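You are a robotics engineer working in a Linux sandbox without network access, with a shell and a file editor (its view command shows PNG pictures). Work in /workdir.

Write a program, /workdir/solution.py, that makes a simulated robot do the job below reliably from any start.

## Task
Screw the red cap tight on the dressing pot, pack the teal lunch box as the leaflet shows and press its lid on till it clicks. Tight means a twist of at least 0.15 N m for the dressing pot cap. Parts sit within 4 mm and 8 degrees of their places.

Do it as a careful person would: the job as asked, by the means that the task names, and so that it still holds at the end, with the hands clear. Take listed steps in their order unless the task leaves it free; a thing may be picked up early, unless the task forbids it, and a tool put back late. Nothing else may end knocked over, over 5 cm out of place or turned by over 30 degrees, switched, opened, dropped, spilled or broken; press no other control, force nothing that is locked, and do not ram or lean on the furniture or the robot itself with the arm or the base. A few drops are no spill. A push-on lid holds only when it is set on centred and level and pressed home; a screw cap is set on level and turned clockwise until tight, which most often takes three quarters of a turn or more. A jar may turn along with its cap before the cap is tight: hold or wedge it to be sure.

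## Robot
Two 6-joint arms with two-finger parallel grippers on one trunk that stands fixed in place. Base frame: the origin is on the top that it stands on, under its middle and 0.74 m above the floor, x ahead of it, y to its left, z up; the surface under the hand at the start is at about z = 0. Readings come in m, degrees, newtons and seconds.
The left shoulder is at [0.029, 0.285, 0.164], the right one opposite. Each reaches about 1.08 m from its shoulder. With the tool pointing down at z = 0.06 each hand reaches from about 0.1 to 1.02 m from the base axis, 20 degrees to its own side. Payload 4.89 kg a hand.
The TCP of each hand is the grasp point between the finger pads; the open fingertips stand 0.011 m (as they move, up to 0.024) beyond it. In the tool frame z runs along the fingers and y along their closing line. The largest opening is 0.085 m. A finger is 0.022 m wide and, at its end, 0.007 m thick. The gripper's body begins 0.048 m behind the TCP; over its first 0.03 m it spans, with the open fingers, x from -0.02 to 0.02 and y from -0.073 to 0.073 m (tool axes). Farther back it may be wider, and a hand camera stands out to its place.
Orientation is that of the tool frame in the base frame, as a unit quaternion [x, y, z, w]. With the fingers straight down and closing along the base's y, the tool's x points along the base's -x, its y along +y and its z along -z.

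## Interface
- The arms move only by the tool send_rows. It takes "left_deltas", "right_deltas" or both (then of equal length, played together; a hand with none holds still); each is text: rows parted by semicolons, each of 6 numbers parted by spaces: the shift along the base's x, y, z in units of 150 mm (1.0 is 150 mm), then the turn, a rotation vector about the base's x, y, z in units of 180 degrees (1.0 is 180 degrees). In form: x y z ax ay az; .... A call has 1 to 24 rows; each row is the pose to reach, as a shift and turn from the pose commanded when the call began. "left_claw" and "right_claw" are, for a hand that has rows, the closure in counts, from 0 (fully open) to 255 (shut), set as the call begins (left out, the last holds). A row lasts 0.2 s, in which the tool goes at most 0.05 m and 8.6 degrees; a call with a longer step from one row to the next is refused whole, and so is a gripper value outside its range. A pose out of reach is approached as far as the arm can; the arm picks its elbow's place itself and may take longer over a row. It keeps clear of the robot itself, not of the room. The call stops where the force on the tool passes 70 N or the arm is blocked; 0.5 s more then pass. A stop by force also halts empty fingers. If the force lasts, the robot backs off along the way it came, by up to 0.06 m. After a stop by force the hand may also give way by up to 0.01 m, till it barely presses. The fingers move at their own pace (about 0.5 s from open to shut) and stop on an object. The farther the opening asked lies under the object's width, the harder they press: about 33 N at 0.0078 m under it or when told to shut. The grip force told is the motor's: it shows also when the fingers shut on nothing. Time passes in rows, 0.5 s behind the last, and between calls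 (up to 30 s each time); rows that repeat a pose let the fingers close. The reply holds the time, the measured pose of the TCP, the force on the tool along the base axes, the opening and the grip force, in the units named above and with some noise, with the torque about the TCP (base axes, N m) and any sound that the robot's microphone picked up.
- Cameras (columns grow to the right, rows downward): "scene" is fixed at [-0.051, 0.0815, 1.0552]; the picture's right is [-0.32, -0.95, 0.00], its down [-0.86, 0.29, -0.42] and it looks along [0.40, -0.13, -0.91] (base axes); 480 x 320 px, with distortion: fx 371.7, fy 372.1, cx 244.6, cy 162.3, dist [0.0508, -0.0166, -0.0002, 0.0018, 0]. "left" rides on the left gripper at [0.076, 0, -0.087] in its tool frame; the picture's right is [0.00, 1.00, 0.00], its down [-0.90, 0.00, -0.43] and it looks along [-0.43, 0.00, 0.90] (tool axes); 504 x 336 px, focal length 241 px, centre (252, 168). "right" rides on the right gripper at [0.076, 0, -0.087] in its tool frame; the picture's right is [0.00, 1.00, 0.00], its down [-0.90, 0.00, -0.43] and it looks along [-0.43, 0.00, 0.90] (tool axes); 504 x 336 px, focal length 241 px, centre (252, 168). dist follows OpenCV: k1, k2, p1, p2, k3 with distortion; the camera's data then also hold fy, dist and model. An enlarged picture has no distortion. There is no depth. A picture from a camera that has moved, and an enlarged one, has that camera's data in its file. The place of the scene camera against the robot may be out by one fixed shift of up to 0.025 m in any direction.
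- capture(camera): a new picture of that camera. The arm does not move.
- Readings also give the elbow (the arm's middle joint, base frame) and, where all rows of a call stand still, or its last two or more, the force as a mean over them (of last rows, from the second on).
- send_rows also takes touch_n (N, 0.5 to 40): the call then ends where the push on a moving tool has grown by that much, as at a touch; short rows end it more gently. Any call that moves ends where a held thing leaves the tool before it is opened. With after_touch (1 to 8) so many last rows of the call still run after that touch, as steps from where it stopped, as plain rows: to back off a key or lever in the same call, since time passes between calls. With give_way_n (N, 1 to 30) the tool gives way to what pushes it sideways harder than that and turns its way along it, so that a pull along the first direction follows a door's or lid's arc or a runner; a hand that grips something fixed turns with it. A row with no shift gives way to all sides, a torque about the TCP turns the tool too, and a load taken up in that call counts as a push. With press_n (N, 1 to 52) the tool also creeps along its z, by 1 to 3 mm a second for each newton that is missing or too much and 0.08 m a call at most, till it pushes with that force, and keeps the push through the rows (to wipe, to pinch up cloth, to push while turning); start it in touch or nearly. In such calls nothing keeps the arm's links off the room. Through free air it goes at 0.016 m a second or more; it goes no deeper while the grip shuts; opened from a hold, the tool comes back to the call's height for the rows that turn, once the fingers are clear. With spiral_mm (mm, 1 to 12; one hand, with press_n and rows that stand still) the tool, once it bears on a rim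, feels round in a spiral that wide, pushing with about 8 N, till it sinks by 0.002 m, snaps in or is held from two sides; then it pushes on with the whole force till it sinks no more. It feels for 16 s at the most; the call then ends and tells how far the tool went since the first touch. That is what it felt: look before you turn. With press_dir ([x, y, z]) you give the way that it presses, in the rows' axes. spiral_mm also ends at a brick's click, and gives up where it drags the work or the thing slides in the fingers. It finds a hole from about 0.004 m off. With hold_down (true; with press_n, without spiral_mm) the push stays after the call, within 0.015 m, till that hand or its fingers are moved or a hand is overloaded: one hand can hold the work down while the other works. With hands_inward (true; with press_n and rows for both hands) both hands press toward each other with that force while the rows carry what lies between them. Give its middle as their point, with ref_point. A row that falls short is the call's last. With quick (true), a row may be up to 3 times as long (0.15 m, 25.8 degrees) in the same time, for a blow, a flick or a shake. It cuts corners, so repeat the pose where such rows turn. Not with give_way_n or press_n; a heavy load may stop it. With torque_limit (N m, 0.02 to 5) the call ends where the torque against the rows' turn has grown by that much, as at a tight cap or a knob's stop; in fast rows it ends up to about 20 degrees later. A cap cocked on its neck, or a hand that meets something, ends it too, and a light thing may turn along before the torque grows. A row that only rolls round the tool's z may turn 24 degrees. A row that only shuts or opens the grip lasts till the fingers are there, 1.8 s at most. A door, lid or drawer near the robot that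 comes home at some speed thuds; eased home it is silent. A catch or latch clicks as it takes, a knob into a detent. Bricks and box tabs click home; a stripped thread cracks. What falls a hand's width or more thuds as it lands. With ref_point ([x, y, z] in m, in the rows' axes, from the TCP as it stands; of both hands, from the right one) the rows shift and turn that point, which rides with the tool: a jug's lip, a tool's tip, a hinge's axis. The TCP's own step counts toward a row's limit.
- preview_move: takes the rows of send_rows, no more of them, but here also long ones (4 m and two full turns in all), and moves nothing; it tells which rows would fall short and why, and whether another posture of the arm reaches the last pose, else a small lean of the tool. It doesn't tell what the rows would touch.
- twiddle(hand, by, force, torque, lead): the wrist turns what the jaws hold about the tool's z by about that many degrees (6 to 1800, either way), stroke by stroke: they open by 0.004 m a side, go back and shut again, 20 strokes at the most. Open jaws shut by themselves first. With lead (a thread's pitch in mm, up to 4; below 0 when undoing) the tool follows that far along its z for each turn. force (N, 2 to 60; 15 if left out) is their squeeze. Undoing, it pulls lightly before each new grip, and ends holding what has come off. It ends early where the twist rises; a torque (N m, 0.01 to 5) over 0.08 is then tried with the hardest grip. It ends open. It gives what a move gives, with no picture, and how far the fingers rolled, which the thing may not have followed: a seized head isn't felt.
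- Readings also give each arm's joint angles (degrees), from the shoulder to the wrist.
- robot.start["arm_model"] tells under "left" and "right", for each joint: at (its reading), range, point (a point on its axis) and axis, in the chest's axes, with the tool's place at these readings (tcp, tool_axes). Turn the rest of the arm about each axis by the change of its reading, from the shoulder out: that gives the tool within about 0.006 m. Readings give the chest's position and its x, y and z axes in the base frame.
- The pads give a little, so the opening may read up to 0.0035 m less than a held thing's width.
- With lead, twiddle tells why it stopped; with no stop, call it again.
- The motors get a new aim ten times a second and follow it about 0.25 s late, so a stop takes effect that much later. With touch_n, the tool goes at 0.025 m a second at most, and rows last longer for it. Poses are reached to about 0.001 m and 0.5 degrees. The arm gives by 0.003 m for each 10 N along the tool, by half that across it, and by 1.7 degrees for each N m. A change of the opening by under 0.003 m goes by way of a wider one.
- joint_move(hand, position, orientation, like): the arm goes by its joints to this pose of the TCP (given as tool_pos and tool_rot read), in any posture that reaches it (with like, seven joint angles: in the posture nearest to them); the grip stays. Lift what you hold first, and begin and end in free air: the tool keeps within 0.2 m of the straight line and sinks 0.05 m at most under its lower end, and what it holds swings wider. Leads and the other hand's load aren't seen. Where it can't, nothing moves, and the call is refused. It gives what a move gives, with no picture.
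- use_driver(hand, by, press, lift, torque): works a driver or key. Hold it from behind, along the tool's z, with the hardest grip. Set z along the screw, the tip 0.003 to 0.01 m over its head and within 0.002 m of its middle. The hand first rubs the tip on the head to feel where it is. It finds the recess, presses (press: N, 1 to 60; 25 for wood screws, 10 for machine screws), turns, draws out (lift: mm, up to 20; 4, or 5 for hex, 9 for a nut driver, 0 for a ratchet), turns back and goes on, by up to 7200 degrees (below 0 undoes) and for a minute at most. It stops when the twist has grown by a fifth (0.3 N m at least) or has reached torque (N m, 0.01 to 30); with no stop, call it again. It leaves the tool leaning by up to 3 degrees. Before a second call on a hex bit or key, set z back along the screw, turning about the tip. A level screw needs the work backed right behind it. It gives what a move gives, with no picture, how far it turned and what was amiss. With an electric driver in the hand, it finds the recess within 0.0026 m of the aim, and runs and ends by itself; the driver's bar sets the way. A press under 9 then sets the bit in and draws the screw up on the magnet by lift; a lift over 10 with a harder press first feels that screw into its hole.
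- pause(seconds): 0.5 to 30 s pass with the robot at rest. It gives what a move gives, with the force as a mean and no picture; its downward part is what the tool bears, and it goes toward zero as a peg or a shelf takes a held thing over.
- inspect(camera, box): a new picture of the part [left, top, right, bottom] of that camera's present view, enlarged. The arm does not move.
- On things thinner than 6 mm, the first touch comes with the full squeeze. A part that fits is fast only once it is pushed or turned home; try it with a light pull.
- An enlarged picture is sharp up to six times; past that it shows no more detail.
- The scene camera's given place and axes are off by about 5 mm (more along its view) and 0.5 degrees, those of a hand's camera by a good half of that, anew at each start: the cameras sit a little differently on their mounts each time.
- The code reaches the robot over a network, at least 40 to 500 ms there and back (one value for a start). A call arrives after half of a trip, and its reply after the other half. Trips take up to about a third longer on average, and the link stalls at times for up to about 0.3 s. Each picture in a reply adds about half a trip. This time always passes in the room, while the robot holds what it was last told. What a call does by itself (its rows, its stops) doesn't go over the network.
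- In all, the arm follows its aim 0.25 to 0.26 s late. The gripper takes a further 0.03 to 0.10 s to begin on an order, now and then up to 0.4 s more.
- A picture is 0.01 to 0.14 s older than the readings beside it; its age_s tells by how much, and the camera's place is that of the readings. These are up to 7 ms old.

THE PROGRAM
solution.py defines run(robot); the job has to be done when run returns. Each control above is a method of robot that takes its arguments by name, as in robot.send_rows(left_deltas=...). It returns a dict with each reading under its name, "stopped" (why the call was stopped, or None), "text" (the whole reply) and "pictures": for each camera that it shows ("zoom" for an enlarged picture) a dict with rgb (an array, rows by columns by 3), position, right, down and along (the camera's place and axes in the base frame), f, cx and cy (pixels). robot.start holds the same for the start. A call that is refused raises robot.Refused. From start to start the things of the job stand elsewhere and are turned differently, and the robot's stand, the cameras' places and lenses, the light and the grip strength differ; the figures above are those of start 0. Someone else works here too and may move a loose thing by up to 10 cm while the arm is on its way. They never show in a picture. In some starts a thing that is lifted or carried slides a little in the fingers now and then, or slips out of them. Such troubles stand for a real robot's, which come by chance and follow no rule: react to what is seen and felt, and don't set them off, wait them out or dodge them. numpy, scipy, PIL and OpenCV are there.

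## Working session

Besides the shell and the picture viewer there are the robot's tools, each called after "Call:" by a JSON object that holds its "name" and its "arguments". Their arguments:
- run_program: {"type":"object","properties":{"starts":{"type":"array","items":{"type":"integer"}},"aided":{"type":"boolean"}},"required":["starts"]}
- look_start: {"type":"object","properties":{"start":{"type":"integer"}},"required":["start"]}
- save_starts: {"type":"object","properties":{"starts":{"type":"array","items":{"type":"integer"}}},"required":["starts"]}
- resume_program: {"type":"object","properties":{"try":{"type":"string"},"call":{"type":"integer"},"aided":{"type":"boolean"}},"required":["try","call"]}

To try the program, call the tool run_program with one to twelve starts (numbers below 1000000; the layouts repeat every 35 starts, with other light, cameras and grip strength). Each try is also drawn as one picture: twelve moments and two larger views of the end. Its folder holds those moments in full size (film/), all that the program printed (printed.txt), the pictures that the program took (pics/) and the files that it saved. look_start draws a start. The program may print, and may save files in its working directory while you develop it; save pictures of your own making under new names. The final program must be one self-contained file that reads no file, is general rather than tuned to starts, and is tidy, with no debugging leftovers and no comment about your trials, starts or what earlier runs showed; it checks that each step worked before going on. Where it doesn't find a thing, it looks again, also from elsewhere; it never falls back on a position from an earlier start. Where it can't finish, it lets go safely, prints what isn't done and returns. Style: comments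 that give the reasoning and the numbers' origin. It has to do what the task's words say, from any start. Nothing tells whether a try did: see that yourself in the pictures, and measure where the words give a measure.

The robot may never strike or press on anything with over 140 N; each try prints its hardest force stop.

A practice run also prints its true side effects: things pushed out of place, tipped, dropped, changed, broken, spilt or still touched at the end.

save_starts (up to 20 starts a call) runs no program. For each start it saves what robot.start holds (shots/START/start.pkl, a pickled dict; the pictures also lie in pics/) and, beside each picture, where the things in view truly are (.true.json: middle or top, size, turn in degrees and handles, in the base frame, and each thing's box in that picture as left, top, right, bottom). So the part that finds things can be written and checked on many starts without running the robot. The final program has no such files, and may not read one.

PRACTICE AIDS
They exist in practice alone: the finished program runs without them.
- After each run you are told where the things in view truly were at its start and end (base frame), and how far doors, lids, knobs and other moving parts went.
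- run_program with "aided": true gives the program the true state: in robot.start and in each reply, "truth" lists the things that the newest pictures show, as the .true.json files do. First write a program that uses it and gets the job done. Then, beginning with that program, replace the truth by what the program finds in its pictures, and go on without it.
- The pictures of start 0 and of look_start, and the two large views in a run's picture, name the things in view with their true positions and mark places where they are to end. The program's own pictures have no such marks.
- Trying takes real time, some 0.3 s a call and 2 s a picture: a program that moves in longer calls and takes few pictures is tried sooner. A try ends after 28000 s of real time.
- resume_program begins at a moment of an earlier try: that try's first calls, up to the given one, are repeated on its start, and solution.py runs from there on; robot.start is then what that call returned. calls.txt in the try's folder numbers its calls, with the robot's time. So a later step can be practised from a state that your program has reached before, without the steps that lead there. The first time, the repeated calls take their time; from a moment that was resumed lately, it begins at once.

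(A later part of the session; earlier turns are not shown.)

```bash
cd /workdir; cat src/10_head.py src/20_parts.py src/30_vision.py
```

```text
"""Cap the dressing pot, pack the teal lunch box as its leaflet shows and click the lid on.

The hand cameras do all the seeing.  Each part is found by its colour, and its pose is measured
by fitting the outline of its known shape to enlarged pictures.  The cells of the box leave about
1 mm of play, so a part is measured once more in the fingers, right over the box, before it goes in.

Lengths are in metres, angles in degrees and forces in newtons.  A pose is a 4 x 4 matrix, in the
base frame unless said otherwise.
"""
import itertools
import re
from collections import namedtuple
from contextlib import suppress

import cv2
import numpy as np
from scipy import ndimage
from scipy.spatial.transform import Rotation

X, Y, Z = np.eye(3)


class Trouble(Exception):
    """A step did not work; the caller looks again and tries anew."""


class NoWay(Trouble):
    """A hand could not get to where it was sent; another pose may do."""


# ---------------------------------------------------------------------------------------------
# Poses

def shift(vector):
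    pose = np.eye(4)
    pose[:3, 3] = vector
    return pose


def turn(rotation_vector):
    pose = np.eye(4)
    pose[:3, :3] = cv2.Rodrigues(np.radians(np.asarray(rotation_vector, float)))[0]
    return pose


def inverse(pose):
    return np.linalg.inv(pose)


def apply(pose, points):
    return np.asarray(points) @ pose[:3, :3].T + pose[:3, 3]


def unit(vector):
    return vector / (np.linalg.norm(vector, axis=-1, keepdims=True) + 1e-12)


def turn_between(start, end):
    """The rotation vector, about the base's axes, that takes one pose's axes to the other's."""
    return Rotation.from_matrix(end[:3, :3] @ start[:3, :3].T).as_rotvec(degrees=True)


def gap(start, end):
    """How far two poses lie apart: (distance, angle)."""
    return np.linalg.norm(end[:3, 3] - start[:3, 3]), np.linalg.norm(turn_between(start, end))


def angle_between(a, b):
    return np.degrees(np.arccos(np.clip(unit(a) @ unit(b), -1, 1)))


def tilt_of(pose):
    return angle_between(pose[:3, 2], Z)


def yaw_of(pose):
    return np.degrees(np.arctan2(pose[1, 0], pose[0, 0]))


def blend(start, end, share):
    """The pose at a share of the straight way from start to end."""
    pose = turn(turn_between(start, end) * share) @ start
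    pose[:3, 3] = start[:3, 3] + (end[:3, 3] - start[:3, 3]) * share
    return pose


def pointing_down(point, yaw, lean=0.0):
    """A tool pose, fingers down.  At yaw 0 they close along y, with the camera on the -x side;
    a lean above 0 swings the gripper's body away from the camera's side."""
    return shift(point) @ turn(Z * yaw) @ turn(Y * (180 + lean))


# ---------------------------------------------------------------------------------------------
# The things on the table.  Each has its origin in the middle of its underside, z up and x along
# its length.  The sizes were measured in calibrated pictures from many sides.

WALL = 0.003        # the thickness of the walls and dividers


def rounded_block(length, width, bottom, top, corner, bevel=0.001, middle=0.0):
    """Points on a block with round corners and edges; a cylinder if the corners meet."""
    points = []
    steps = 13 if 2 * corner > 0.9 * width else 5
    for quarter, (sx, sy) in enumerate(((1, 1), (-1, 1), (-1, -1), (1, -1))):
        for around, up in itertools.product(np.radians(np.linspace(0, 90, steps) + 90 * quarter),
                                            np.radians([0, 45, 90])):
            radius, rise = corner - bevel + bevel * np.cos(up), bevel * (np.sin(up) - 1)
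            x = middle + sx * (length / 2 - corner) + radius * np.cos(around)
            y = sy * (width / 2 - corner) + radius * np.sin(around)
            points += [[x, y, top + rise], [x, y, bottom - rise]]
    return np.array(points)


def cylinder(diameter, bottom, top):
    return rounded_block(diameter, diameter, bottom, top, diameter / 2, 0.0012)


def rim(length, width, height, corner):
    """The four straight stretches of a tub's rim, as (start, end)."""
    x, y = (length - WALL) / 2, (width - WALL) / 2
    return [line for side in (-1, 1) for line in ([[corner - x, side * y, height], [x - corner, side * y, height]],
                                                  [[side * x, corner - y, height], [side * x, y - corner, height]])]


def ring(diameter, height):
    """A round rim, as short straight stretches."""
    points = [apply(turn(Z * angle), [(diameter - WALL) / 2, 0, height]) for angle in range(0, 361, 15)]
    return list(zip(points, points[1:]))


# A way to hold a part: its width there, how high the fingertips stand, the places along the tool's
# x to choose from, and the tool's yaw.  All count with the part resting as a rotation vector says.
Pinch = namedtuple('Pinch', 'width tips slides yaw rest', defaults=[(0,), 0, 0 * Z])


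class Part:
    """A rigid thing as the cameras see it and the fingers take it.

    pieces: (colour, points) of convex pieces whose outline shows against other colours.
    ridges: (start, end) of the tops of thin walls, which show as bright lines.
    turns: in how many turns about z it looks the same; 0 for a round thing.
    trusted_above: lower down, the outline is lost in the table's mirror image.
    pattern: its look from above at pattern_height, as rectangles (weight, length, width, x of
    the middle) laid over each other.  Its colour fills those of positive weight, not the others.
    base: about how high above the table its underside usually lies.
    marked: 1 if its top has a mouth or a print and its underside is blank, -1 for the reverse.
    sides: if it can topple, the rotation vectors to the sides from which it can be stood up again.
    blocks: (low corner, high corner) of what the hands must keep off.
    pinches: it is packed by the first; the others serve to move it out of an awkward place.
    """

    def __init__(self, name, size, colour, pieces=(), ridges=(), turns=2, trusted_above=-1.0, pattern=None,
                 pattern_height=None, base=0.004, marked=0, sides=(), blocks=None, pinches=()):
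        self.name, self.size, self.colour = name, np.array(size), colour
        self.pieces, self.ridges = list(pieces), np.array(ridges, float)
        self.turns, self.trusted_above = turns, trusted_above
        self.pattern = pattern or [(-1, size[0] + 0.03, size[1] + 0.03, 0), (1, size[0], size[1], 0)]
        self.pattern_height, self.base = size[2] / 2 if pattern_height is None else pattern_height, base
        self.marked, self.sides, self.pinches = marked, sides, pinches
        self.middle, self.radius = Z * size[2] / 2, np.linalg.norm(size) / 2
        self.corners = np.array(list(itertools.product((-0.5, 0.5), (-0.5, 0.5), (0, 1)))) * self.size
        self.hull = np.vstack([points for _, points in self.pieces]) if self.pieces else self.corners
        self.blocks = np.array(blocks or [(self.corners[0], self.corners[-1])])
        radius = min(min(size) / 2, 0.012)
        axes = [np.linspace(-half, half, int(np.ceil(half / 0.016)) + 1) for half in self.size / 2 - radius]
        self.balls = np.array([[*(centre + self.middle), radius] for centre in itertools.product(*axes)])

    def resting(self, rest):
        """The part's pose when it is turned by a rotation vector and lies on the origin."""
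        pose = turn(rest) @ shift(-self.middle)
        return shift(-Z * apply(pose, self.hull)[:, 2].min()) @ pose

    def around(self, pose, margin=0.006):
        """The corners of a block that holds the part with a margin."""
        return apply(pose, self.corners + np.sign(self.corners - self.middle) * margin)


def wall(start, end, top):
    """A wall of the box along a line (x, y), as a block."""
    return np.append(np.minimum(start, end) - WALL / 2, 0), np.append(np.maximum(start, end) + WALL / 2, top)


def walls_round(middle, length, width, top):
    corners = np.array([[-1, -1], [1, -1], [1, 1], [-1, 1]]) * [length - WALL, width - WALL] / 2 + middle
    return [wall(start, end, top) for start, end in zip(corners, np.roll(corners, 1, 0))]


# Its ridges are the long divider, the cross divider, and the fork's two rests and two end stops.
# Its blocks are the outer walls, the three dividers and the kerbs round the ice brick's seat.
BOX = Part('lunch box', (0.200, 0.135, 0.066), 'teal', [('teal', rounded_block(0.200, 0.135, 0.004, 0.066, 0.006))],
           ridges=[[[-0.09, 0.03725, 0.054], [0.09, 0.03725, 0.054]], [[0.0345, -0.045, 0.036], [0.0345, 0.02, 0.036]]]
           + [[[side * x, 0.042, z], [side * x, 0.061, z]] for side in (-1, 1) for x, z in ((0.053, 0.046), (0.0765, 0.056))],
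           turns=1, trusted_above=0.06, pattern_height=0.066, base=0,
           pattern=[(-1, 0.224, 0.159, 0), (1, 0.200, 0.135, 0), (0, 0.186, 0.121, 0)],
           blocks=walls_round([0, 0], 0.200, 0.135, 0.066) + walls_round([-0.032, -0.0145], 0.118, 0.063, 0.012)
           + [wall([-0.098, 0.03725], [0.098, 0.03725], 0.054), wall([0.0345, -0.066], [0.0345, 0.036], 0.036),
              wall([0.0345, -0.0145], [0.098, -0.0145], 0.036)])
ICE = Part('ice brick', (0.110, 0.055, 0.016), 'blue',
           [('blue', rounded_block(0.111, 0.0554, 0, 0.016, 0.004, 0.0035))], marked=1, sides=[Y * 90],
           pinches=[Pinch(0.055, 0.006, (0, -0.012, 0.012))]
           + [Pinch(width, tips, (0, -0.02, 0.02, -0.04, 0.04), rest=rest) for width, tips, rest in
              ((0.055, 0.004, 0 * Z), (0.055, 0.004, Y * 180), (0.016, 0.025, X * 90), (0.016, 0.025, -X * 90))])
# Cream hardly shows against the white board, so the salad tub is known by its rim and divider.
# It is wider than the fingers open, and is carried by that divider.
SALAD = Part('salad tub', (0.127, 0.097, 0.040), 'bright',
             ridges=rim(0.127, 0.097, 0.040, 0.006) + [[[0, -0.041, 0.040], [0, 0.041, 0.040]]],
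             pattern=[(1, 0.129, 0.099, 0)] + [(weight, 0.056 - inset, 0.088 - inset, x) for x in (-0.031, 0.031)
                                               for weight, inset in ((-1, 0), (0, 0.016))], pattern_height=0.040, base=0.006,
             pinches=[Pinch(0.004, 0.025, yaw=90), Pinch(0.004, 0.03, (-0.02, 0.02), 90)])
POT = Part('dressing pot', (0.042, 0.042, 0.056), 'yellow',
           [('yellow', cylinder(0.042, 0, 0.0475)), ('yellow', cylinder(0.037, 0.040, 0.056))], turns=0,
           ridges=ring(0.038, 0.056), sides=[Y * 90], pinches=[Pinch(0.042, 0.022)])
CAP = Part('cap', (0.044, 0.044, 0.014), 'red', [('red', cylinder(0.0444, 0, 0.014))], turns=0,
           marked=-1, sides=[Y * 90], pinches=[Pinch(0.044, 0.003), Pinch(0.044, 0.003, rest=Y * 180)])
CAP_SEAT = 0.047        # height of the tight cap's lower edge on the pot
CAPPED_POT = Part('capped dressing pot', (0.044, 0.044, CAP_SEAT + 0.014), 'red',
                  [('yellow', cylinder(0.042, 0, CAP_SEAT)), ('red', cylinder(0.0444, CAP_SEAT, CAP_SEAT + 0.014))],
                  turns=0, pattern_height=0.048, sides=[Y * 90],
                  pinches=[Pinch(0.044, CAP_SEAT + 0.003), Pinch(0.042, 0.018), Pinch(0.042, 0.018, rest=Y * 180)])
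CHICKPEAS = Part('chickpea tub', (0.058, 0.046, 0.056), 'orange',
                 [('orange', np.vstack([rounded_block(0.0538, 0.0414, 0, 0.004, 0.005, 0.002),
                                        rounded_block(0.0584, 0.0462, 0.052, 0.057, 0.005, 0.002)]))],
                 ridges=rim(0.0586, 0.0464, 0.057, 0.004), marked=1, sides=[X * 90, Y * 90],
                 pinches=[Pinch(0.046, 0.046), Pinch(0.044, 0.022), Pinch(0.056, 0.022, yaw=90)])
FORK = Part('fork', (0.145, 0.022, 0.008), 'green',
            [('green', rounded_block(0.104, 0.012, 0, 0.008, 0.002, 0.002, middle=-0.0205)),
             ('green', rounded_block(0.046, 0.022, 0, 0.008, 0.002, 0.002, middle=0.0495))], turns=1,
            pattern=[(-1, 0.165, 0.040, 0), (1, 0.145, 0.014, 0), (1, 0.046, 0.022, 0.0495)], base=0.016,
            pinches=[Pinch(0.012, 0.0, (0, -0.01, 0.01)), Pinch(0.012, 0.002, np.arange(-0.06, 0.02, 0.01))])
LID_TOP = 0.014
LID = Part('lid', (0.208, 0.142, 0.036), 'teal',
           [('teal', rounded_block(0.208, 0.1428, 0, LID_TOP, 0.009, 0.0035)),
            ('handle', rounded_block(0.070, 0.0156, LID_TOP - 0.002, 0.0368, 0.0038, 0.0038))],
           pattern=[(-1, 0.232, 0.166, 0), (1, 0.208, 0.142, 0), (-12, 0.070, 0.016, 0)], pattern_height=0.016, base=0.008,
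           blocks=[([-0.104, -0.071, 0], [0.104, 0.071, LID_TOP]), ([-0.035, -0.008, 0], [0.035, 0.008, 0.036])],
           pinches=[Pinch(0.016, 0.017)])

# Two boards lie under the parts; on the white one the fork lies on rests twice as high.
BOARD_TOP = 0.008
GREY_BOARD = Part('grey board', (0.260, 0.240, BOARD_TOP), 'grey')
WHITE_BOARD = Part('white board', (0.260, 0.200, BOARD_TOP), 'grey')
BOARDS = (GREY_BOARD, WHITE_BOARD)
# The leaflet stands across the far side and leans back; its origin is the middle of its foot.
LEAFLET = Part('leaflet', (0.006, 0.420, 0.320), 'grey', pattern_height=0.003, base=0,
               pattern=[(-1, 0.07, 0.49, 0), (1, 0.035, 0.425, 0.0175)],
               blocks=[([-0.01, -0.22, 0], [0.05, 0.22, 0.33])])
LEAFLET_LEAN = 33

# The leaflet's steps in their order: each part's place in the box (x, y, z of its underside).
# The fork's tines point to +x.
PLACES = {ICE: (-0.032, -0.0145, 0.004), SALAD: (-0.032, -0.0144, 0.020), CAPPED_POT: (0.0666, 0.0114, 0.004),
          CHICKPEAS: (0.0665, -0.04025, 0.004), FORK: (0, 0.0516, 0.046), LID: (0, 0, 0.056)}
CONTENTS = [part for part in PLACES if part is not LID]
FLAT_PARTS = (ICE, FORK)


# ---------------------------------------------------------------------------------------------
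# Seeing

PICTURE_SIZE = np.array([504, 336])
FOCAL_LENGTH = 240.9
# The stated place of a hand camera in the tool frame; its axes are right, down and along.
CAMERA = np.array([[0, -0.9027, -0.4303, 0.076], [1, 0, 0, 0], [0, -0.4303, 0.9027, -0.087], [0, 0, 0, 1]])
# A line of sight 12 degrees above the picture's middle passes well clear of the fingers.
SIGHT = CAMERA[:3, :3] @ [0, -np.sin(np.radians(12)), np.cos(np.radians(12))]

# Each camera's colour cast is taken out by bringing the table's wood to this mix of red, green
# and blue.  Wood then has a hue of about 33 degrees and a saturation under 0.55.
WOOD = np.array([1.23, 1.0, 0.71], np.float32)
# colour: the least saturation at each of some hues.  Light from the wood pulls the hue of a shaded
# side toward the wood's own, and takes the saturation out of blue.
COLOURS = {'red': {-16: 0.42, 8: 0.42, 19: 0.64}, 'orange': {13: 0.58, 26: 0.58, 31: 0.63},
           'yellow': {32: 0.76, 37: 0.66, 46: 0.55, 68: 0.55}, 'green': {70: 0.33, 126: 0.33},
           'teal': {147: 0.24, 185: 0.24, 200: 0.30}, 'blue': {203: 0.30, 212: 0.22, 240: 0.18}}


def ramp(values, middle, width):
    return np.clip((values - middle) / width + 0.5, 0, 1)


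def colour_share(rgb, colour):
    """From 0 to 1: how surely each pixel has the colour."""
    if colour == 'handle':
        return 1 - colour_share(rgb, 'teal')
< truncated lines 285-356 >
...sight to points, lengthened by a factor, pass through known things."""
        crossed = np.zeros(len(points), bool)
        for part in things:
            to_part = inverse(self.things[part])
            eye = apply(to_part, self.camera[:3, 3])
            bounds = (part.blocks[:, :, None] - eye) / (apply(to_part, points) - eye + 1e-12)
            enter, leave = bounds.min(1).max(-1), bounds.max(1).min(-1)
            crossed |= ((enter < leave) & (enter < reach) & (leave > 0)).any(0)
        return crossed

    def sample(self, pixels, image=None):
        pixels = pixels.clip(-10, 1000).astype(np.float32)
        return cv2.remap(self.rgb if image is None else image, pixels[..., 0], pixels[..., 1],
                         cv2.INTER_LINEAR, borderMode=cv2.BORDER_REPLICATE)


def outline_points(view, part, pose):
    """For each piece: its colour, points on its outline (part frame) and the outward directions."""
    hulls = []
    for _, points in part.pieces:
        pixels = view.project(apply(pose, points))
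        order = cv2.convexHull(pixels.astype(np.float32), returnPoints=False)[:, 0]
        hulls.append((points[order], pixels[order]))
    for (colour, _), (points, pixels) in zip(part.pieces, hulls):
        sides = np.roll(pixels, -1, 0) - pixels
        ends = np.append(0, np.cumsum(np.linalg.norm(sides, axis=1)))
        spots = np.linspace(0, ends[-1], int(np.clip(ends[-1] / 4, 16, 120)), endpoint=False)
        side = np.searchsorted(ends, spots, side='right') - 1
        share = ((spots - ends[side]) / np.diff(ends)[side])[:, None]
        spots = points[side] * (1 - share) + np.roll(points, -1, 0)[side] * share
        outward = unit(sides[side][:, ::-1] * [1, -1])
        keep = spots[:, 2] > part.trusted_above
        for (other_colour, _), (_, other) in zip(part.pieces, hulls):
            if other is not pixels and colour != 'handle' and other_colour != 'handle':
                keep &= [cv2.pointPolygonTest(other.astype(np.float32), tuple(pixel), True) < -1
                         for pixel in view.project(apply(pose, spots))]
        yield colour, spots[keep], outward[keep]


def find_steps(view, colour, pixels, outward, size, reach, any_edge):
    """Along each outward line, where the colour ends: (offset in pixels, whether it was found).
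    Glare and deep shade wipe colours out; with any_edge, a sharp change of any kind then counts."""
    glint = int(np.clip(0.005 / size, 3, 16))       # samples, of half a pixel, in 2.5 mm
    count = 2 * int(np.ceil(reach))
    offsets = np.arange(-count - 8 - glint, count + 9 + glint) / 2
    lines = view.sample(pixels[:, None] + offsets[:, None] * outward[:, None])
    shares = colour_share(lines, colour)
    if colour != 'handle':
        # A rounded edge glints white; a thin bright line right beyond the colour belongs to it.
        light = np.log(lines[..., 2] + 10)
        thin = light - ndimage.grey_opening(light, (1, 2 * glint + 1))
        behind = ndimage.maximum_filter1d(shares, glint + 1, origin=glint // 2)
        shares = np.maximum(shares, np.minimum(ramp(thin, 0.12, 0.1), behind))
    lines, shares, offsets = lines[:, glint:-glint], shares[:, glint:-glint], offsets[glint:-glint]

    def falls(values):      # the mean over four pixels before each place, less that over four behind it
        total = np.cumsum(values, axis=1)
        return (2 * total[:, 8:-8] - total[:, :-16] - total[:, 16:]) / 8

    step, nearness = falls(shares), 1 - 0.3 * (offsets[8:-8] / (reach + 1)) ** 2
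    rows, best = np.arange(len(step)), (step * nearness).argmax(1)
    found = step[rows, best] > 0.4
    if any_edge:
        contrast = np.linalg.norm(falls(np.log(lines + 12)), axis=2)
        sharpest = contrast.argmax(1)
        best = np.where(found, best, sharpest)
        found |= (contrast[rows, sharpest] > 0.25) & (np.abs(sharpest - count) < count)
    # The edge lies at the steepest change of colour close to that step.
    slope = np.linalg.norm(lines[:, 2:] - lines[:, :-2], axis=2)[rows[:, None], best[:, None] + np.arange(3, 13)]
    weight = (slope - 0.6 * slope.max(1, keepdims=True)).clip(0) + 1e-6
    return offsets[best + 4] + 0.5 * (weight @ np.arange(10)) / weight.sum(1), found


def find_ridges(view, pixels, across, half_width, reach):
    """Along each line, the middle of a bright stripe: (offset in pixels, its contrast)."""
    fine = 4        # samples in half a stripe
    step = np.maximum(half_width, 0.9)[:, None] / fine
    count = int(np.ceil(reach / np.median(step))) + 1
    offsets = np.arange(-count - 2 * fine, count + 2 * fine + 1) * step
    lines = np.mean([view.sample(pixels[:, None] + offsets[..., None] * across[:, None]
                                 + slide * across[:, None, ::-1] * [1, -1]) for slide in (-2, 0, 2)], axis=0)
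    light = np.log(lines[..., 1] + 2 * lines[..., 2] + 30)
    stripe = np.concatenate([-np.ones(fine), [0], np.ones(2 * fine - 1) * 2 * fine / (2 * fine - 1), [0], -np.ones(fine)])[1:-1]
    stripe -= stripe.mean()
    contrast = ndimage.correlate1d(light, stripe / stripe.clip(0).sum(), axis=1)[:, 2 * fine:-2 * fine]
    best = (contrast * (1 - 0.4 * np.linspace(-1, 1, 2 * count + 1) ** 2))[:, 1:-1].argmax(1) + 1
    before, peak, after = (contrast[np.arange(len(best)), best + k] for k in (-1, 0, 1))
    between = np.clip((after - before) / (4 * peak - 2 * before - 2 * after + 1e-9), -1, 1)
    return (best - count + between) * step[:, 0], peak


def find_edges(view, part, pose, reach, any_edge=False):
    """Match the part's outline and ridges to the picture, within reach of where they should be.

    Returns the matched points (part frame), for each the plane through the camera on which the
    picture puts it (camera frame, scaled to give distances in pixels), and how many were tried."""
    lines = list(outline_points(view, part, pose))
    if len(part.ridges) and angle_between(view.camera[:3, 3] - apply(pose, part.ridges[0, 0]), pose[:3, 2]) < 65:
        points, across = [], []
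        for start, end in part.ridges:
            count = int(np.ceil(np.linalg.norm(end - start) / min(0.004, part.radius / 14)))
            points.append(start + (end - start) * (np.arange(count)[:, None] + 0.5) / count)
            along = np.diff(view.project(apply(pose, [start, end])), axis=0)
            across.append(np.repeat(unit(along[:, ::-1] * [1, -1]), count, axis=0))
        lines.append((None, np.vstack(points), np.vstack(across)))
    matched, planes, tried = [np.zeros((0, 3))], [np.zeros((0, 3))], 0
    for colour, points, directions in lines:
        others, world = view.things.keys() - {part}, apply(pose, points)
        # An edge does not show behind another thing, nor before one of its own colour.
        shown = (view.shows(world) & ~view.crosses(others, world)
                 & ~view.crosses([other for other in others if other.colour == colour], world, np.inf))
        if not shown.any():
            continue
        points, directions = points[shown], directions[shown]
        pixels, size = view.project(apply(pose, points)), view.pixel_size(apply(pose, points))
        pixel_reach = np.clip(reach / np.median(size), 2, 60)
        if colour is None:
            offsets, contrast = find_ridges(view, pixels, directions, WALL / 2 / size, pixel_reach)
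            found = contrast > 0.06
        else:
            offsets, found = find_steps(view, colour, pixels, directions, np.median(size), pixel_reach, any_edge)
        edge = ((pixels - view.centre) * directions).sum(1) + offsets
        matched.append(points[found])
        planes.append((np.column_stack([directions, -edge / view.focal]) / size[:, None])[found])
        tried += len(points)
    return np.vstack(matched), np.vstack(planes), tried


def nudge(six):
    """A small move: a shift, then a rotation vector in radians."""
    return shift(six[:3]) @ turn(np.degrees(six[3:]))


def spreads(x, y, z, about_x, about_y, about_z):
    return np.append([x, y, z], np.radians([about_x, about_y, about_z]))


# How far a fit may be expected to move a part from the first guess.
FREE = spreads(0.03, 0.03, 0.02, 15, 15, 20)
ON_THE_TABLE = spreads(0.03, 0.03, 1e-5, 0.002, 0.002, 20)
LAST_LOOK = spreads(0.003, 0.003, 1e-4, 0.1, 0.1, 2)
IN_THE_BOX = spreads(0.01, 0.01, 0.01, 4, 4, 10)
# In the tool's axes.  The flat pads fix three of these, and a load slides along the fingers first.
IN_THE_FINGERS = spreads(0.0007, 0.0005, 0.004, 0.7, 4, 0.7)
SHAKEN = spreads(0.008, 0.001, 0.008, 1.4, 10, 1.4)
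MOUNT = spreads(0.004, 0.004, 0.004, 0.4, 0.4, 0.4)
FAR_REACH = (0.016, 0.012, 0.007, 0.004, 0.002, 0.0012)
NEAR_REACH = (0.006, 0.003, 0.0015, 0.0012)


class Fit:
    """The pose at which a part best matches some views, by robust least squares.

    spread tells how far it may differ from the guess, about the anchor (the part's middle if left
    out).  With a hand given, the place of that hand's camera is solved for too.  A part that is
    expected at the guess may do without its colour in the last rounds.  shares tells for each
    view what share of the edges in sight were found where the pose puts them."""

    def __init__(self, part, views, guess, spread=FREE, reaches=FAR_REACH, anchor=None, hand=None, expected=False):
        anchor = guess @ shift(part.middle) if anchor is None else anchor
        stiffness = 1 / np.append(spread, MOUNT) ** 2
        moved = np.zeros(12)
        self.part, self.pose = part, guess
        for reach in reaches:
            edges = [find_edges(view, part, self.pose, reach, expected and reach <= 0.002) for view in views]
            for _ in range(4):
                normal, pull = np.diag(stiffness), -stiffness * moved
                for view, (points, planes, _) in zip(views, edges):
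                    slopes, misses = self.misses(view, points, planes, anchor @ shift(moved[:3]))
                    slopes[:, 6:] *= view.hand is hand
                    tolerance = max(0.6, 0.25 * reach / view.pixel_size(self.pose[:3, 3]))
                    # Neighbouring edge points share their errors, so each counts as good to 3 pixels.
                    weighted = slopes / (1 + (misses / tolerance) ** 2)[:, None] ** 1.5 / 3 ** 2
                    normal, pull = normal + weighted.T @ slopes, pull - weighted.T @ misses
                change = np.linalg.solve(normal, pull)
                pivot = anchor @ shift(moved[:3])
                self.pose = pivot @ nudge(change[:6]) @ inverse(pivot) @ self.pose
                moved += change
                if hand is not None:
                    hand.mount = hand.mount @ nudge(change[6:])
        self.doubt = np.sqrt(np.diag(np.linalg.inv(normal)))[:6]
        self.hits = np.array([(np.abs(self.misses(view, points, planes, anchor)[1])
                               < max(1.0, 0.0008 / view.pixel_size(self.pose[:3, 3]))).sum()
                              for view, (points, planes, _) in zip(views, edges)])
        self.tried = np.array([tried for _, _, tried in edges])
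        self.shares = self.hits / np.maximum(self.tried, 20)
        self.share = self.hits.sum() / max(self.tried.sum(), 20)

    def misses(self, view, points, planes, pivot):
        """By how many pixels each point misses its edge, and how that changes with the unknowns."""
        world = apply(self.pose, points)
        in_camera, in_pivot = apply(inverse(view.camera), world), apply(inverse(pivot), world)
        normals = planes @ view.camera[:3, :3].T @ pivot[:3, :3]
        slopes = np.hstack([normals, np.cross(in_pivot, normals), -planes, -np.cross(in_camera, planes)])
        return slopes, (planes * in_camera).sum(1)


def confirm(part, views, pose, spread=LAST_LOOK, anchor=None):
    """Fit a part that should be within a few millimetres of a pose."""
    return Fit(part, views, pose, spread, FAR_REACH[2:], anchor, expected=True)


def looks_wrong(part, pose, views):
    """Whether a view shows a blank face where the pose has the marked one, or the reverse."""
    patch = np.stack(np.meshgrid(*[np.linspace(-0.31, 0.31, 40)] * 2, [0.0]), -1).reshape(-1, 3) * min(part.size[:2])
    for view, side in itertools.product(views, (1, -1) if part.marked else ()):
        points = apply(pose, patch + part.middle * (1 + side))
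        if (angle_between(view.camera[:3, 3] - points[0], side * pose[:3, 2]) < 60 and view.shows(points).all()
                and not view.crosses(view.things.keys() - {part}, points).any()):
            light = np.log(view.sample(view.project(points).reshape(40, 40, 2)).sum(-1) + 20)
            grain = np.std(light - cv2.GaussianBlur(light, (0, 0), 6))
            if (grain > 0.05) != (side == part.marked):     # blank faces give under 0.035, marked ones over 0.07
                return True
    return False


def lowest(part, pose):
    return apply(pose, part.hull)[:, 2].min()


def best_fit(part, views, middle, yaw):
    """Fit a part whose middle and yaw are roughly known, in whichever way it has come to rest."""
    def merit(fit):     # nothing sinks into the table, and things mostly stand upright
        return (fit.share - 0.3 * looks_wrong(part, fit.pose, views) - 0.1 * round(tilt_of(fit.pose) / 90)
                - 40 * max(0, -0.001 - lowest(part, fit.pose)))

    def fits(rest, yaws):
        return [Fit(part, views, shift(middle) @ turn(Z * angle) @ turn(rest) @ shift(-part.middle), spread)
                for angle in yaws]

    # The slim fork shows little of a roll about its length, and cannot rest so.
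    spread = FREE / [1, 1, 1, 30 if part is FORK else 1, 1, 1]
    # A nearly square blot tells little about the yaw.
    upright = [0] if not part.turns else yaw + np.arange(0, 360 / part.turns, 180 if part.size[0] > 0.1 else 45)
    best = max(fits(0 * Z, upright), key=merit)
    # Dropped, a part may lean on something, or have toppled.
    yaws = yaw + np.arange(0, 360, 180 if part.size[0] > 0.1 else 45)
    for tilt in (90, 180, 45, 135) if part.sides else (30, 55):
        if merit(best) < 0.78:
            for axis in (X, Y) if part.turns == 2 else (X, Y, -X, -Y) if part.turns else (Y,):
                best = max([best] + fits(axis * tilt, upright if tilt == 180 else yaws), key=merit)
    best = Fit(part, views, best.pose, spread)
    # Tilt and height are the least sure.  Across a board's edge a small part leans by 10 degrees
    # or more, and the lid by 3; if it leans less, it simply lies flat on something.
    if tilt_of(best.pose) < np.degrees(0.7 * BOARD_TOP / part.size[0]):
        level = turn(Z * yaw_of(best.pose))
        level[:3, 3] = apply(best.pose, part.middle) - part.middle
        height = np.round(level[2, 3] / BOARD_TOP) * BOARD_TOP
        if abs(height - level[2, 3]) < 0.003 and 0 <= height <= 2 * BOARD_TOP:
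            flat = Fit(part, views, shift(Z * (height - level[2, 3])) @ level, ON_THE_TABLE, NEAR_REACH)
            flat.shares, flat.share, flat.doubt = best.shares, best.share, best.doubt
            return flat
    return best
```

```bash
cd /workdir; sed -n 25,105p src/30_vision.py; cat src/35_spot.py src/40_body.py src/45_table.py
```

```text
def colour_share(rgb, colour):
    """From 0 to 1: how surely each pixel has the colour."""
    if colour == 'handle':
        return 1 - colour_share(rgb, 'teal')
    hue, saturation, value = np.moveaxis(cv2.cvtColor(rgb, cv2.COLOR_RGB2HSV), -1, 0)
    if colour == 'bright':      # cream stands out most in blue
        light = np.log(rgb[..., 2] + 10)
        return ramp(light - cv2.GaussianBlur(light, (0, 0), 6), 0, 0.8)
    if colour == 'grey':        # here wood counts against it, and other colours may lie on top
        wood = ramp(14 - np.abs(hue - 32), 0, 4) * ramp(saturation, 0.31, 0.06)
        return (1 + ramp(-saturation, -0.28, 0.08) - wood) / 2
    hue, hues = (hue + 60) % 360 - 60, list(COLOURS[colour])
    least = np.interp(hue, hues, list(COLOURS[colour].values())).astype(np.float32)
    if colour == 'yellow':      # in bright light its red and green are cut off, and it turns pale
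        least -= 0.45 * ramp(hue, 48, 8) * ramp(value, 170, 60)
    return ramp(np.minimum(hue - hues[0], hues[-1] - hue), 0, 4) * ramp(saturation, least, 0.14) * ramp(value, 16, 12)


def wood_balance(rgb):
    """Gains for a camera, from a picture whose middle shows mostly table."""
    rgb = rgb[:, 110:-110].astype(np.float32)
    hue, saturation, value = np.moveaxis(cv2.cvtColor(rgb, cv2.COLOR_RGB2HSV), -1, 0)
    wood = rgb[(hue > 10) & (hue < 60) & (saturation > 0.25) & (value > 50) & (value < 250)]
    if len(wood) < 1000:
        raise Trouble('the table is not in view')
    return WOOD / np.median(wood / wood[:, 1:2], axis=0)


class View:
    """A picture of a hand camera, with the camera's pose and what may have been in its way."""

    def __init__(self, hand, picture=None):
        self.hand = hand
        self.stated = hand.pose @ CAMERA
        self.focal, self.centre = FOCAL_LENGTH, PICTURE_SIZE / 2
        if picture is None:
            return
        # The picture's axes have more digits than the tool's reading, but its position is a
        # millimetre or two off, while the tool's is true.
        self.stated[:3, :3] = np.array([picture['right'], picture['down'], picture['along']]).T
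        self.stated[:3, 3] = hand.pose[:3, 3] - (self.stated @ inverse(CAMERA))[:3, :3] @ -CAMERA[:3, 3]
        self.focal, self.centre = picture['f'], np.array([picture['cx'], picture['cy']]) - 0.5
        if hand.gains is None:
            hand.gains = wood_balance(picture['rgb'])
        self.rgb = cv2.GaussianBlur(picture['rgb'].astype(np.float32), (0, 0), 0.6) * hand.gains
        self.rgb = self.rgb.clip(0, 255 * hand.gains.min())      # what was cut off stays white
        links = np.vstack([MAST] + [arm_foot_balls(h.side) for h in (hand, hand.other)]
                          + [h.balls(h.pose[None], bare=True)[0] for h in (hand, hand.other)])
        self.links = links[np.linalg.norm(links[:, :3] - self.stated[:3, 3], axis=1) > links[:, 3] + 0.02]
        self.things = {part: pose for part, pose in hand.cell.table.poses.items() if part not in BOARDS}
        self.things.update({h.load: h.pose @ h.load_pose for h in (hand, hand.other) if h.load})

    @property
    def camera(self):
        return self.stated @ self.hand.mount

    def project(self, points):
        local = apply(inverse(self.camera), points)
        return local[..., :2] / np.maximum(local[..., 2:], 1e-3) * self.focal + self.centre

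    def pixel_size(self, points):
        return apply(inverse(self.camera), points)[..., 2] / self.focal

    def shows(self, points, border=3):
        """Whether points lie in the picture and not behind a part of the robot."""
        pixels = self.project(points)
        inside = ((pixels > border) & (pixels < PICTURE_SIZE - 1 - border)).all(-1)
        rays, links = points[inside] - self.camera[:3, 3], self.links[:, :3] - self.camera[:3, 3]
        length = np.linalg.norm(rays, axis=1, keepdims=True)
        along = np.clip((rays / length) @ links.T, 0, length)
        squares = (links ** 2).sum(1) - 2 * along * ((rays / length) @ links.T) + along ** 2
        inside[inside] = (squares > (self.links[:, 3] + 0.0015) ** 2).all(1)
        return inside

    def crosses(self, things, points, reach=1.0):
        """Whether the lines of sight to points, lengthened by a factor, pass through known things."""
        crossed = np.zeros(len(points), bool)
        for part in things:
            to_part = inverse(self.things[part])
            eye = apply(to_part, self.camera[:3, 3])
            bounds = (part.blocks[:, :, None] - eye) / (apply(to_part, points) - eye + 1e-12)
CELL = 0.0025       # of the maps of the table that are searched
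WHOLE_TABLE = ([0.32, 0.0], [0.36, 0.70])


def colour_map(views, colour, points, covers):
    """The colour's share at a level grid of points; its mean share where no view shows them."""
    total, count = np.zeros(points.shape[:2], np.float32), np.zeros(points.shape[:2], np.float32)
    coarse = points[2::4, 2::4].reshape(-1, 3)
    for view in views:
        shown = view.shows(coarse) & ~view.crosses(view.things.keys() & covers, coarse, np.inf)
        shown = np.kron(shown.reshape(len(points) // 4, -1), np.ones((4, 4), np.float32))
        total += shown * view.sample(view.project(points), colour_share(view.rgb, colour))
        count += shown
    return (total - count * total.sum() / max(count.sum(), 1)) / np.maximum(count, 1)


def spot(part, views, area=WHOLE_TABLE, yaws=None, rise=0.0):
    """Where, with its middle in an area (middle, half sizes), the part's pattern best matches the
    views: three times (score up to 1, level pose).  It is looked for a rise above its usual base."""
    reach = int(max(np.hypot(length + 2 * abs(x), width) for _, length, width, x in part.pattern) / 2 / CELL) + 1
    counts = (np.array(area[1]) / CELL + reach).astype(int) // 2 * 2 + 2
    height = part.base + rise + part.pattern_height
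    grid = np.stack(np.meshgrid(*[np.arange(-n, n) * CELL for n in counts], indexing='ij'), -1)
    # The leaflet has pictures of all the parts, and the box and its lid are of one colour.
    lid_on_box = LID in views[0].things and views[0].things[LID][2, 3] > 0.03
    covers = ({LEAFLET, BOX, LID} if part.colour == 'teal' and not lid_on_box else {LEAFLET}) - {part}
    shares = colour_map(views, part.colour, np.insert(grid + area[0], 2, height, axis=2), covers)
    if yaws is None:
        yaws = np.arange(0, 360 / part.turns, 6 if part.size[0] > 0.1 else 15) if part.turns else [0]
    offsets = np.stack(np.meshgrid(*[np.arange(-reach, reach + 1) * CELL] * 2, indexing='ij'), -1)
    scores = []
    for yaw in yaws:
        local = offsets @ turn(Z * yaw)[:2, :2]
        weights = np.zeros(local.shape[:2])
        for weight, length, width, x in part.pattern:
            inside = ramp((np.array([length, width]) / 2 - np.abs(local - [x, 0])).min(-1), 0, CELL)
            weights += inside * (weight - weights)
        weights /= np.where(weights > 0, weights.clip(0).sum(), (-weights).clip(0).sum())
        scores.append(cv2.filter2D(shares, -1, weights, borderType=cv2.BORDER_CONSTANT))
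    best, turned = np.max(scores, 0), np.argmax(scores, 0)
    best[(np.abs(grid) > area[1]).any(-1)] = -1
    found = []
    for _ in range(3):
        cell = np.unravel_index(best.argmax(), best.shape)
        found.append((best[cell], shift([*(grid[cell] + area[0]), part.base + rise]) @ turn(Z * yaws[turned[cell]])))
        best[np.linalg.norm(grid - grid[cell], axis=-1) < 0.05] = -1
    return found


def blot_middle(view, part, point):
    """The middle of the coloured blot that a tall part makes round a point, at that point's height."""
    rows, columns = np.indices(view.rgb.shape[:2])
    near = np.hypot(*(np.stack([columns, rows]) - view.project(point)[:, None, None])) < 1.6 * part.radius / view.pixel_size(point)
    mask = near & (np.max([colour_share(view.rgb, colour) for colour, _ in part.pieces], 0) > 0.5)
    labels, count = ndimage.label(ndimage.binary_dilation(ndimage.binary_opening(mask), iterations=2))
    if not count:
        return point
    blot = np.argwhere(labels == 1 + np.bincount(labels.ravel())[1:].argmax())[:, ::-1]
    moments = cv2.moments(cv2.convexHull(blot.astype(np.int32)))
    ray = view.camera[:3, :3] @ np.append((np.array([moments['m10'], moments['m01']]) / moments['m00'] - view.centre) / view.focal, 1)
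    return view.camera[:3, 3] + ray * (point[2] - view.camera[2, 3]) / ray[2]


def meeting_point(views, points):
    """The point nearest to the lines of sight from each view through its point."""
    eyes = [view.camera[:3, 3] for view in views]
    across = [np.eye(3) - np.outer(unit(point - eye), unit(point - eye)) for point, eye in zip(points, eyes)]
    return np.linalg.solve(sum(across), sum(plane @ eye for plane, eye in zip(across, eyes)))


# ---------------------------------------------------------------------------------------------
# The robot's body: joint angles for a tool pose, and balls that fill its links

# Link sizes from robot.start["arm_model"].  The left arm is the mirror image of the right one.
ARM_FOOT = np.array([0.06, -0.42, 0.0])
SHOULDER_HEIGHT, UPPER_ARM, FOREARM, WRIST_LINK, WRIST_TO_TCP = 0.164, 0.425, 0.392, 0.100, 0.242
UPPER_ARM_OFFSET, FOREARM_OFFSET, WRIST_OFFSET = 0.138, 0.007, 0.134
# The joints' ranges, less a few degrees; joint 5 also keeps off its singular ends, and the
# elbow off the stretched arm.
JOINT_LOW = np.array([-165, -90, 14, -60, 20, -170])
JOINT_HIGH = np.array([165, 107, 160, 268, 160, 170])
MIRROR = {'right': np.array([1.0, 1.0, 1.0]), 'left': np.array([1.0, -1.0, 1.0])}
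FULL_OPENING = 0.085


def chain(start, end, radius, count):
    """Balls (x, y, z, radius) in a row; the ends may be arrays of points."""
    start, end = np.broadcast_arrays(np.asarray(start, float), np.asarray(end, float))
    share = np.linspace(0, 1, count)[:, None]
    centres = start[..., None, :] * (1 - share) + end[..., None, :] * share
    return np.concatenate([centres, np.full(centres.shape[:-1] + (1,), radius)], -1)


# The camera mast between the arms (foot, bracket, pole, head), triangulated from scene pictures.
MAST = np.vstack([chain([0, 0, 0.02], [0, 0, 0.07], 0.052, 2),
                  chain([0.05, 0, 0.11], [-0.1, 0, 0.11], 0.032, 6),
                  chain([0, 0, 0.12], [-0.167, 0, 0.77], 0.022, 22),
                  chain([-0.15, -0.04, 0.87], [-0.15, 0.04, 0.87], 0.08, 2)])


def arm_foot_balls(side):
    foot = ARM_FOOT * MIRROR[side]
    return np.vstack([chain(foot, foot, 0.078, 1), chain(foot + Z * 0.05, foot + Z * 0.18, 0.064, 4)])


def fingertip(opening):
    """How far the fingertips stand beyond the TCP.  Each finger swings on a 57.5 mm link, which
    gives the stated 11 mm when open and 24 mm when nearly shut."""
    return 0.011 - 0.044 + np.sqrt(0.0575 ** 2 - (opening / 2 - 0.0057) ** 2)


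# The gripper's body and its camera in the tool frame, from the stated sizes.
PALM = np.vstack([chain([0, 0, -0.14], [0, 0, -0.09], 0.041, 3), chain([0.05, 0, -0.105], [0.08, 0, -0.1], 0.028, 2)])


def gripper_balls(opening):
    half, tip = opening / 2, fingertip(opening)
    balls = [PALM]
    for s in (-1, 1):
        # Each finger: (depth behind the tip, distance out from the pad's face, radius).
        for depth, out, radius in ((0.004, 0.0035, 0.004), (0.012, 0.004, 0.0045),
                                   (0.022, 0.006, 0.007), (0.035, 0.008, 0.009)):
            reach = 0.011 - radius
            balls.append(chain([-reach, s * (half + out), tip - depth],
                               [reach, s * (half + out), tip - depth], radius, 3 if reach > 0.005 else 2))
        balls.append(chain([0, s * (half + 0.017), tip - 0.055], [0, s * (half + 0.017), tip - 0.055], 0.015, 1))
        balls.append(chain([0, s * (half * 0.75 + 0.0235), tip - 0.074], [0, s * (half / 2 + 0.03), tip - 0.095], 0.017, 2))
    return np.vstack(balls)


def place_balls(poses, balls):
    """Balls given in the tool frame, at each of the tool's poses."""
    centres = np.einsum('nij,bj->nbi', poses[:, :3, :3], balls[:, :3]) + poses[:, None, :3, 3]
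    return np.concatenate([centres, np.broadcast_to(balls[:, 3:], centres.shape[:2] + (1,))], -1)


def solve_arm(side, poses):
    """Closed-form joint angles of the elbow-up posture that the arms start in, for an array of
    tool poses.  Returns (angles, in reach, balls of the upper arm, balls of forearm and wrist)."""
    mirror = MIRROR[side]
    tool_x, tool_z = poses[:, :3, 0] * mirror, poses[:, :3, 2] * mirror
    wrist = poses[:, :3, 3] * mirror - WRIST_TO_TCP * tool_z
    from_foot = wrist - ARM_FOOT
    radius = np.hypot(from_foot[:, 0], from_foot[:, 1])
    pan = (np.arctan2(from_foot[:, 1], from_foot[:, 0])
           - np.arcsin(np.clip(WRIST_OFFSET / (radius + 1e-9), 0, 1)))
    ahead = np.stack([np.cos(pan), np.sin(pan), 0 * pan], 1)
    inward = np.cross(Z, ahead)
    link = unit(np.cross(tool_z, inward))
    wrist_root = wrist - WRIST_LINK * link
    out, up = ((wrist_root - ARM_FOOT) * ahead).sum(1), wrist_root[:, 2] - SHOULDER_HEIGHT
    bend = np.arccos(np.clip((out ** 2 + up ** 2 - UPPER_ARM ** 2 - FOREARM ** 2)
                             / (2 * UPPER_ARM * FOREARM), -1, 1))
    lift = np.arctan2(out, up) - np.arctan2(FOREARM * np.sin(bend), UPPER_ARM + FOREARM * np.cos(bend))
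    pitch = lift + bend + np.arctan2(link[:, 2], (link * ahead).sum(1))
    swing = np.arccos(np.clip((tool_z * inward).sum(1), -1, 1))
    roll = np.arctan2(-(tool_x * np.cross(tool_z, link)).sum(1), -(tool_x * link).sum(1))
    angles = np.degrees(np.stack([pan, lift, bend, pitch, swing, roll], 1))
    in_reach = (radius > WRIST_OFFSET + 0.02) & ((angles > JOINT_LOW) & (angles < JOINT_HIGH)).all(1)

    hub = ARM_FOOT + Z * SHOULDER_HEIGHT
    rise = UPPER_ARM * (np.sin(lift)[:, None] * ahead + np.cos(lift)[:, None] * Z)
    shoulder = hub + UPPER_ARM_OFFSET * inward
    elbow = hub + rise + FOREARM_OFFSET * inward
    forearm_end = wrist_root - (WRIST_OFFSET - FOREARM_OFFSET) * inward
    upper = np.concatenate([chain(hub + 0.06 * inward, shoulder + 0.015 * inward, 0.063, 3),
                            chain(shoulder, shoulder + rise, 0.054, 10),
                            chain(shoulder + rise + 0.015 * inward, elbow, 0.062, 4)], 1)
    lower = np.concatenate([chain(elbow, forearm_end, 0.044, 10)[:, 2:],
                            chain(forearm_end - 0.02 * inward, wrist_root, 0.045, 4),
                            chain(wrist_root - 0.02 * link, wrist, 0.045, 4),
                            chain(wrist - 0.02 * tool_z, wrist + 0.08 * tool_z, 0.044, 4)], 1)
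    mirror = np.append(mirror, 1)
    return angles, in_reach, upper * mirror, lower * mirror


def ball_gap(a, b):
    """For each pose, the least air between two sets of balls."""
    b = b if b.ndim == 3 else b[None]
    squares = ((a[..., :3] ** 2).sum(-1)[:, :, None] + (b[..., :3] ** 2).sum(-1)[:, None]
               - 2 * a[..., :3] @ b[..., :3].transpose(0, 2, 1))
    return (np.sqrt(np.maximum(squares, 0)) - a[:, :, None, 3] - b[:, None, :, 3]).min((1, 2))


def block_gap(balls, pose, half_size):
    """For each pose, the least air between balls and a block with its middle at the given pose."""
    beyond = np.abs(apply(inverse(pose), balls[..., :3])) - half_size
    distance = np.linalg.norm(np.maximum(beyond, 0), axis=-1) + np.minimum(beyond.max(-1), 0)
    return (distance - balls[..., 3]).min(-1)


# ---------------------------------------------------------------------------------------------
# What is known of the table

CLUTTER = 0.066     # no loose thing stands higher than the box; the hands travel above this


class Table:
    """The poses of the things as last seen."""

    def __init__(self):
        self.poses = {}
        self.packed = set()

    def place_of(self, part, pose=None):
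        """A part's place in the box; of its look-alike turns, the one nearest to a pose (its own)."""
        place = self.poses[BOX] @ shift(PLACES[part])
        yaw = yaw_of(inverse(place) @ (self.poses[part] if pose is None else pose))
        return place @ turn(Z * (np.round(yaw * part.turns / 360) * 360 / part.turns if part.turns else yaw))

    def note(self, part, pose):
        """Take down a new pose, and return it.  The box takes its contents along; full, it looks
        much the same from both ends, and is taken not to have been turned round."""
        if part is BOX:
            pose = min(pose, pose @ turn(Z * 180), key=lambda option: gap(option, self.poses[BOX])[1])
            for inside in self.packed:
                self.poses[inside] = pose @ inverse(self.poses[BOX]) @ self.poses[inside]
        self.poses[part] = pose
        return pose

    def over_box(self, pose, margin=0.0):
        return (np.abs((inverse(self.poses[BOX]) @ pose)[:2, 3]) < BOX.size[:2] / 2 + margin).all()

    def let_fall(self, part):
        """Expect a part that was lost in the air on the table below, or on the box."""
        pose = self.poses[part]
        self.poses[part] = shift(Z * (PLACES[LID][2] * self.over_box(pose, 0.05) - pose[2, 3])) @ pose

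    @property
    def leaflet_foot(self):
        """The leaflet marks the table's middle.  Until it is found, the room counts as small."""
        return self.poses[LEAFLET][:3, 3] if LEAFLET in self.poses else np.array([0.46, -0.1, 0])

    def wall_gap(self, balls):
        """The window is 0.23 m behind the leaflet's foot, and a wall 0.64 m to its left."""
        x, y, _ = self.leaflet_foot
        return (np.minimum(x + 0.23 - balls[..., 0], y + 0.64 - balls[..., 1]) - balls[..., 3]).min(-1)

    def thing_gap(self, balls, skip=(), floor=CLUTTER):
        """For each pose, the least air between the balls and the things, or a floor at some height."""
        gaps = (balls[..., 2] - balls[..., 3]).min(-1) - floor
        for part, pose in self.poses.items():
            if part not in skip and (floor < CLUTTER or apply(pose, part.corners)[:, 2].max() > CLUTTER + 0.002):
                for low, high in part.blocks:
                    gaps = np.minimum(gaps, block_gap(balls, pose @ shift((low + high) / 2), (high - low) / 2))
        return gaps

    def free_places(self, part, hand, rest):
        """Flat, free places where the part can rest in the given way and the hand has ample room:
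        their poses, and a cost for each that grows as they get tight."""
        x, y, _ = self.leaflet_foot
        spots = np.array(list(itertools.product(np.arange(0.1, x - 0.07, 0.02), y + np.arange(-0.5, 0.51, 0.02), [0.0])))
        reach = np.linalg.norm(spots - hand.foot, axis=1)
        spots = spots[(reach > 0.3) & (reach < 0.62) & (np.linalg.norm(spots, axis=1) > 0.22)]
        poses = np.array([turn(Z * yaw) @ part.resting(rest) for yaw in range(0, 360, 30)])[None].repeat(len(spots), 0)
        poses[..., :3, 3] += spots[:, None]
        poses = poses.reshape(-1, 4, 4)
        outline = place_balls(poses, np.insert(part.corners, 3, 0, axis=1))
        # A place lies either well off the boards or well within the grey one.
        inside = np.abs(apply(inverse(self.poses[GREY_BOARD]), outline[..., :3])[..., :2])
        on_board = (inside < GREY_BOARD.size[:2] / 2 - 0.012).all((1, 2))
        poses[on_board, 2, 3] += BOARD_TOP
        balls = place_balls(poses, part.balls)
        flattened = balls * [1, 1, 0, 1]
        edge = np.min([block_gap(flattened, self.poses[board], board.size / 2) for board in BOARDS], 0)
        air = np.minimum(self.thing_gap(balls, (part, *BOARDS), -1),
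                         block_gap(flattened, self.poses[BOX], BOX.size / 2))
        good = (air > 0.012) & (on_board | (edge > 0.014))
        return poses[good], 100 * (0.06 - air[good]).clip(0)
```

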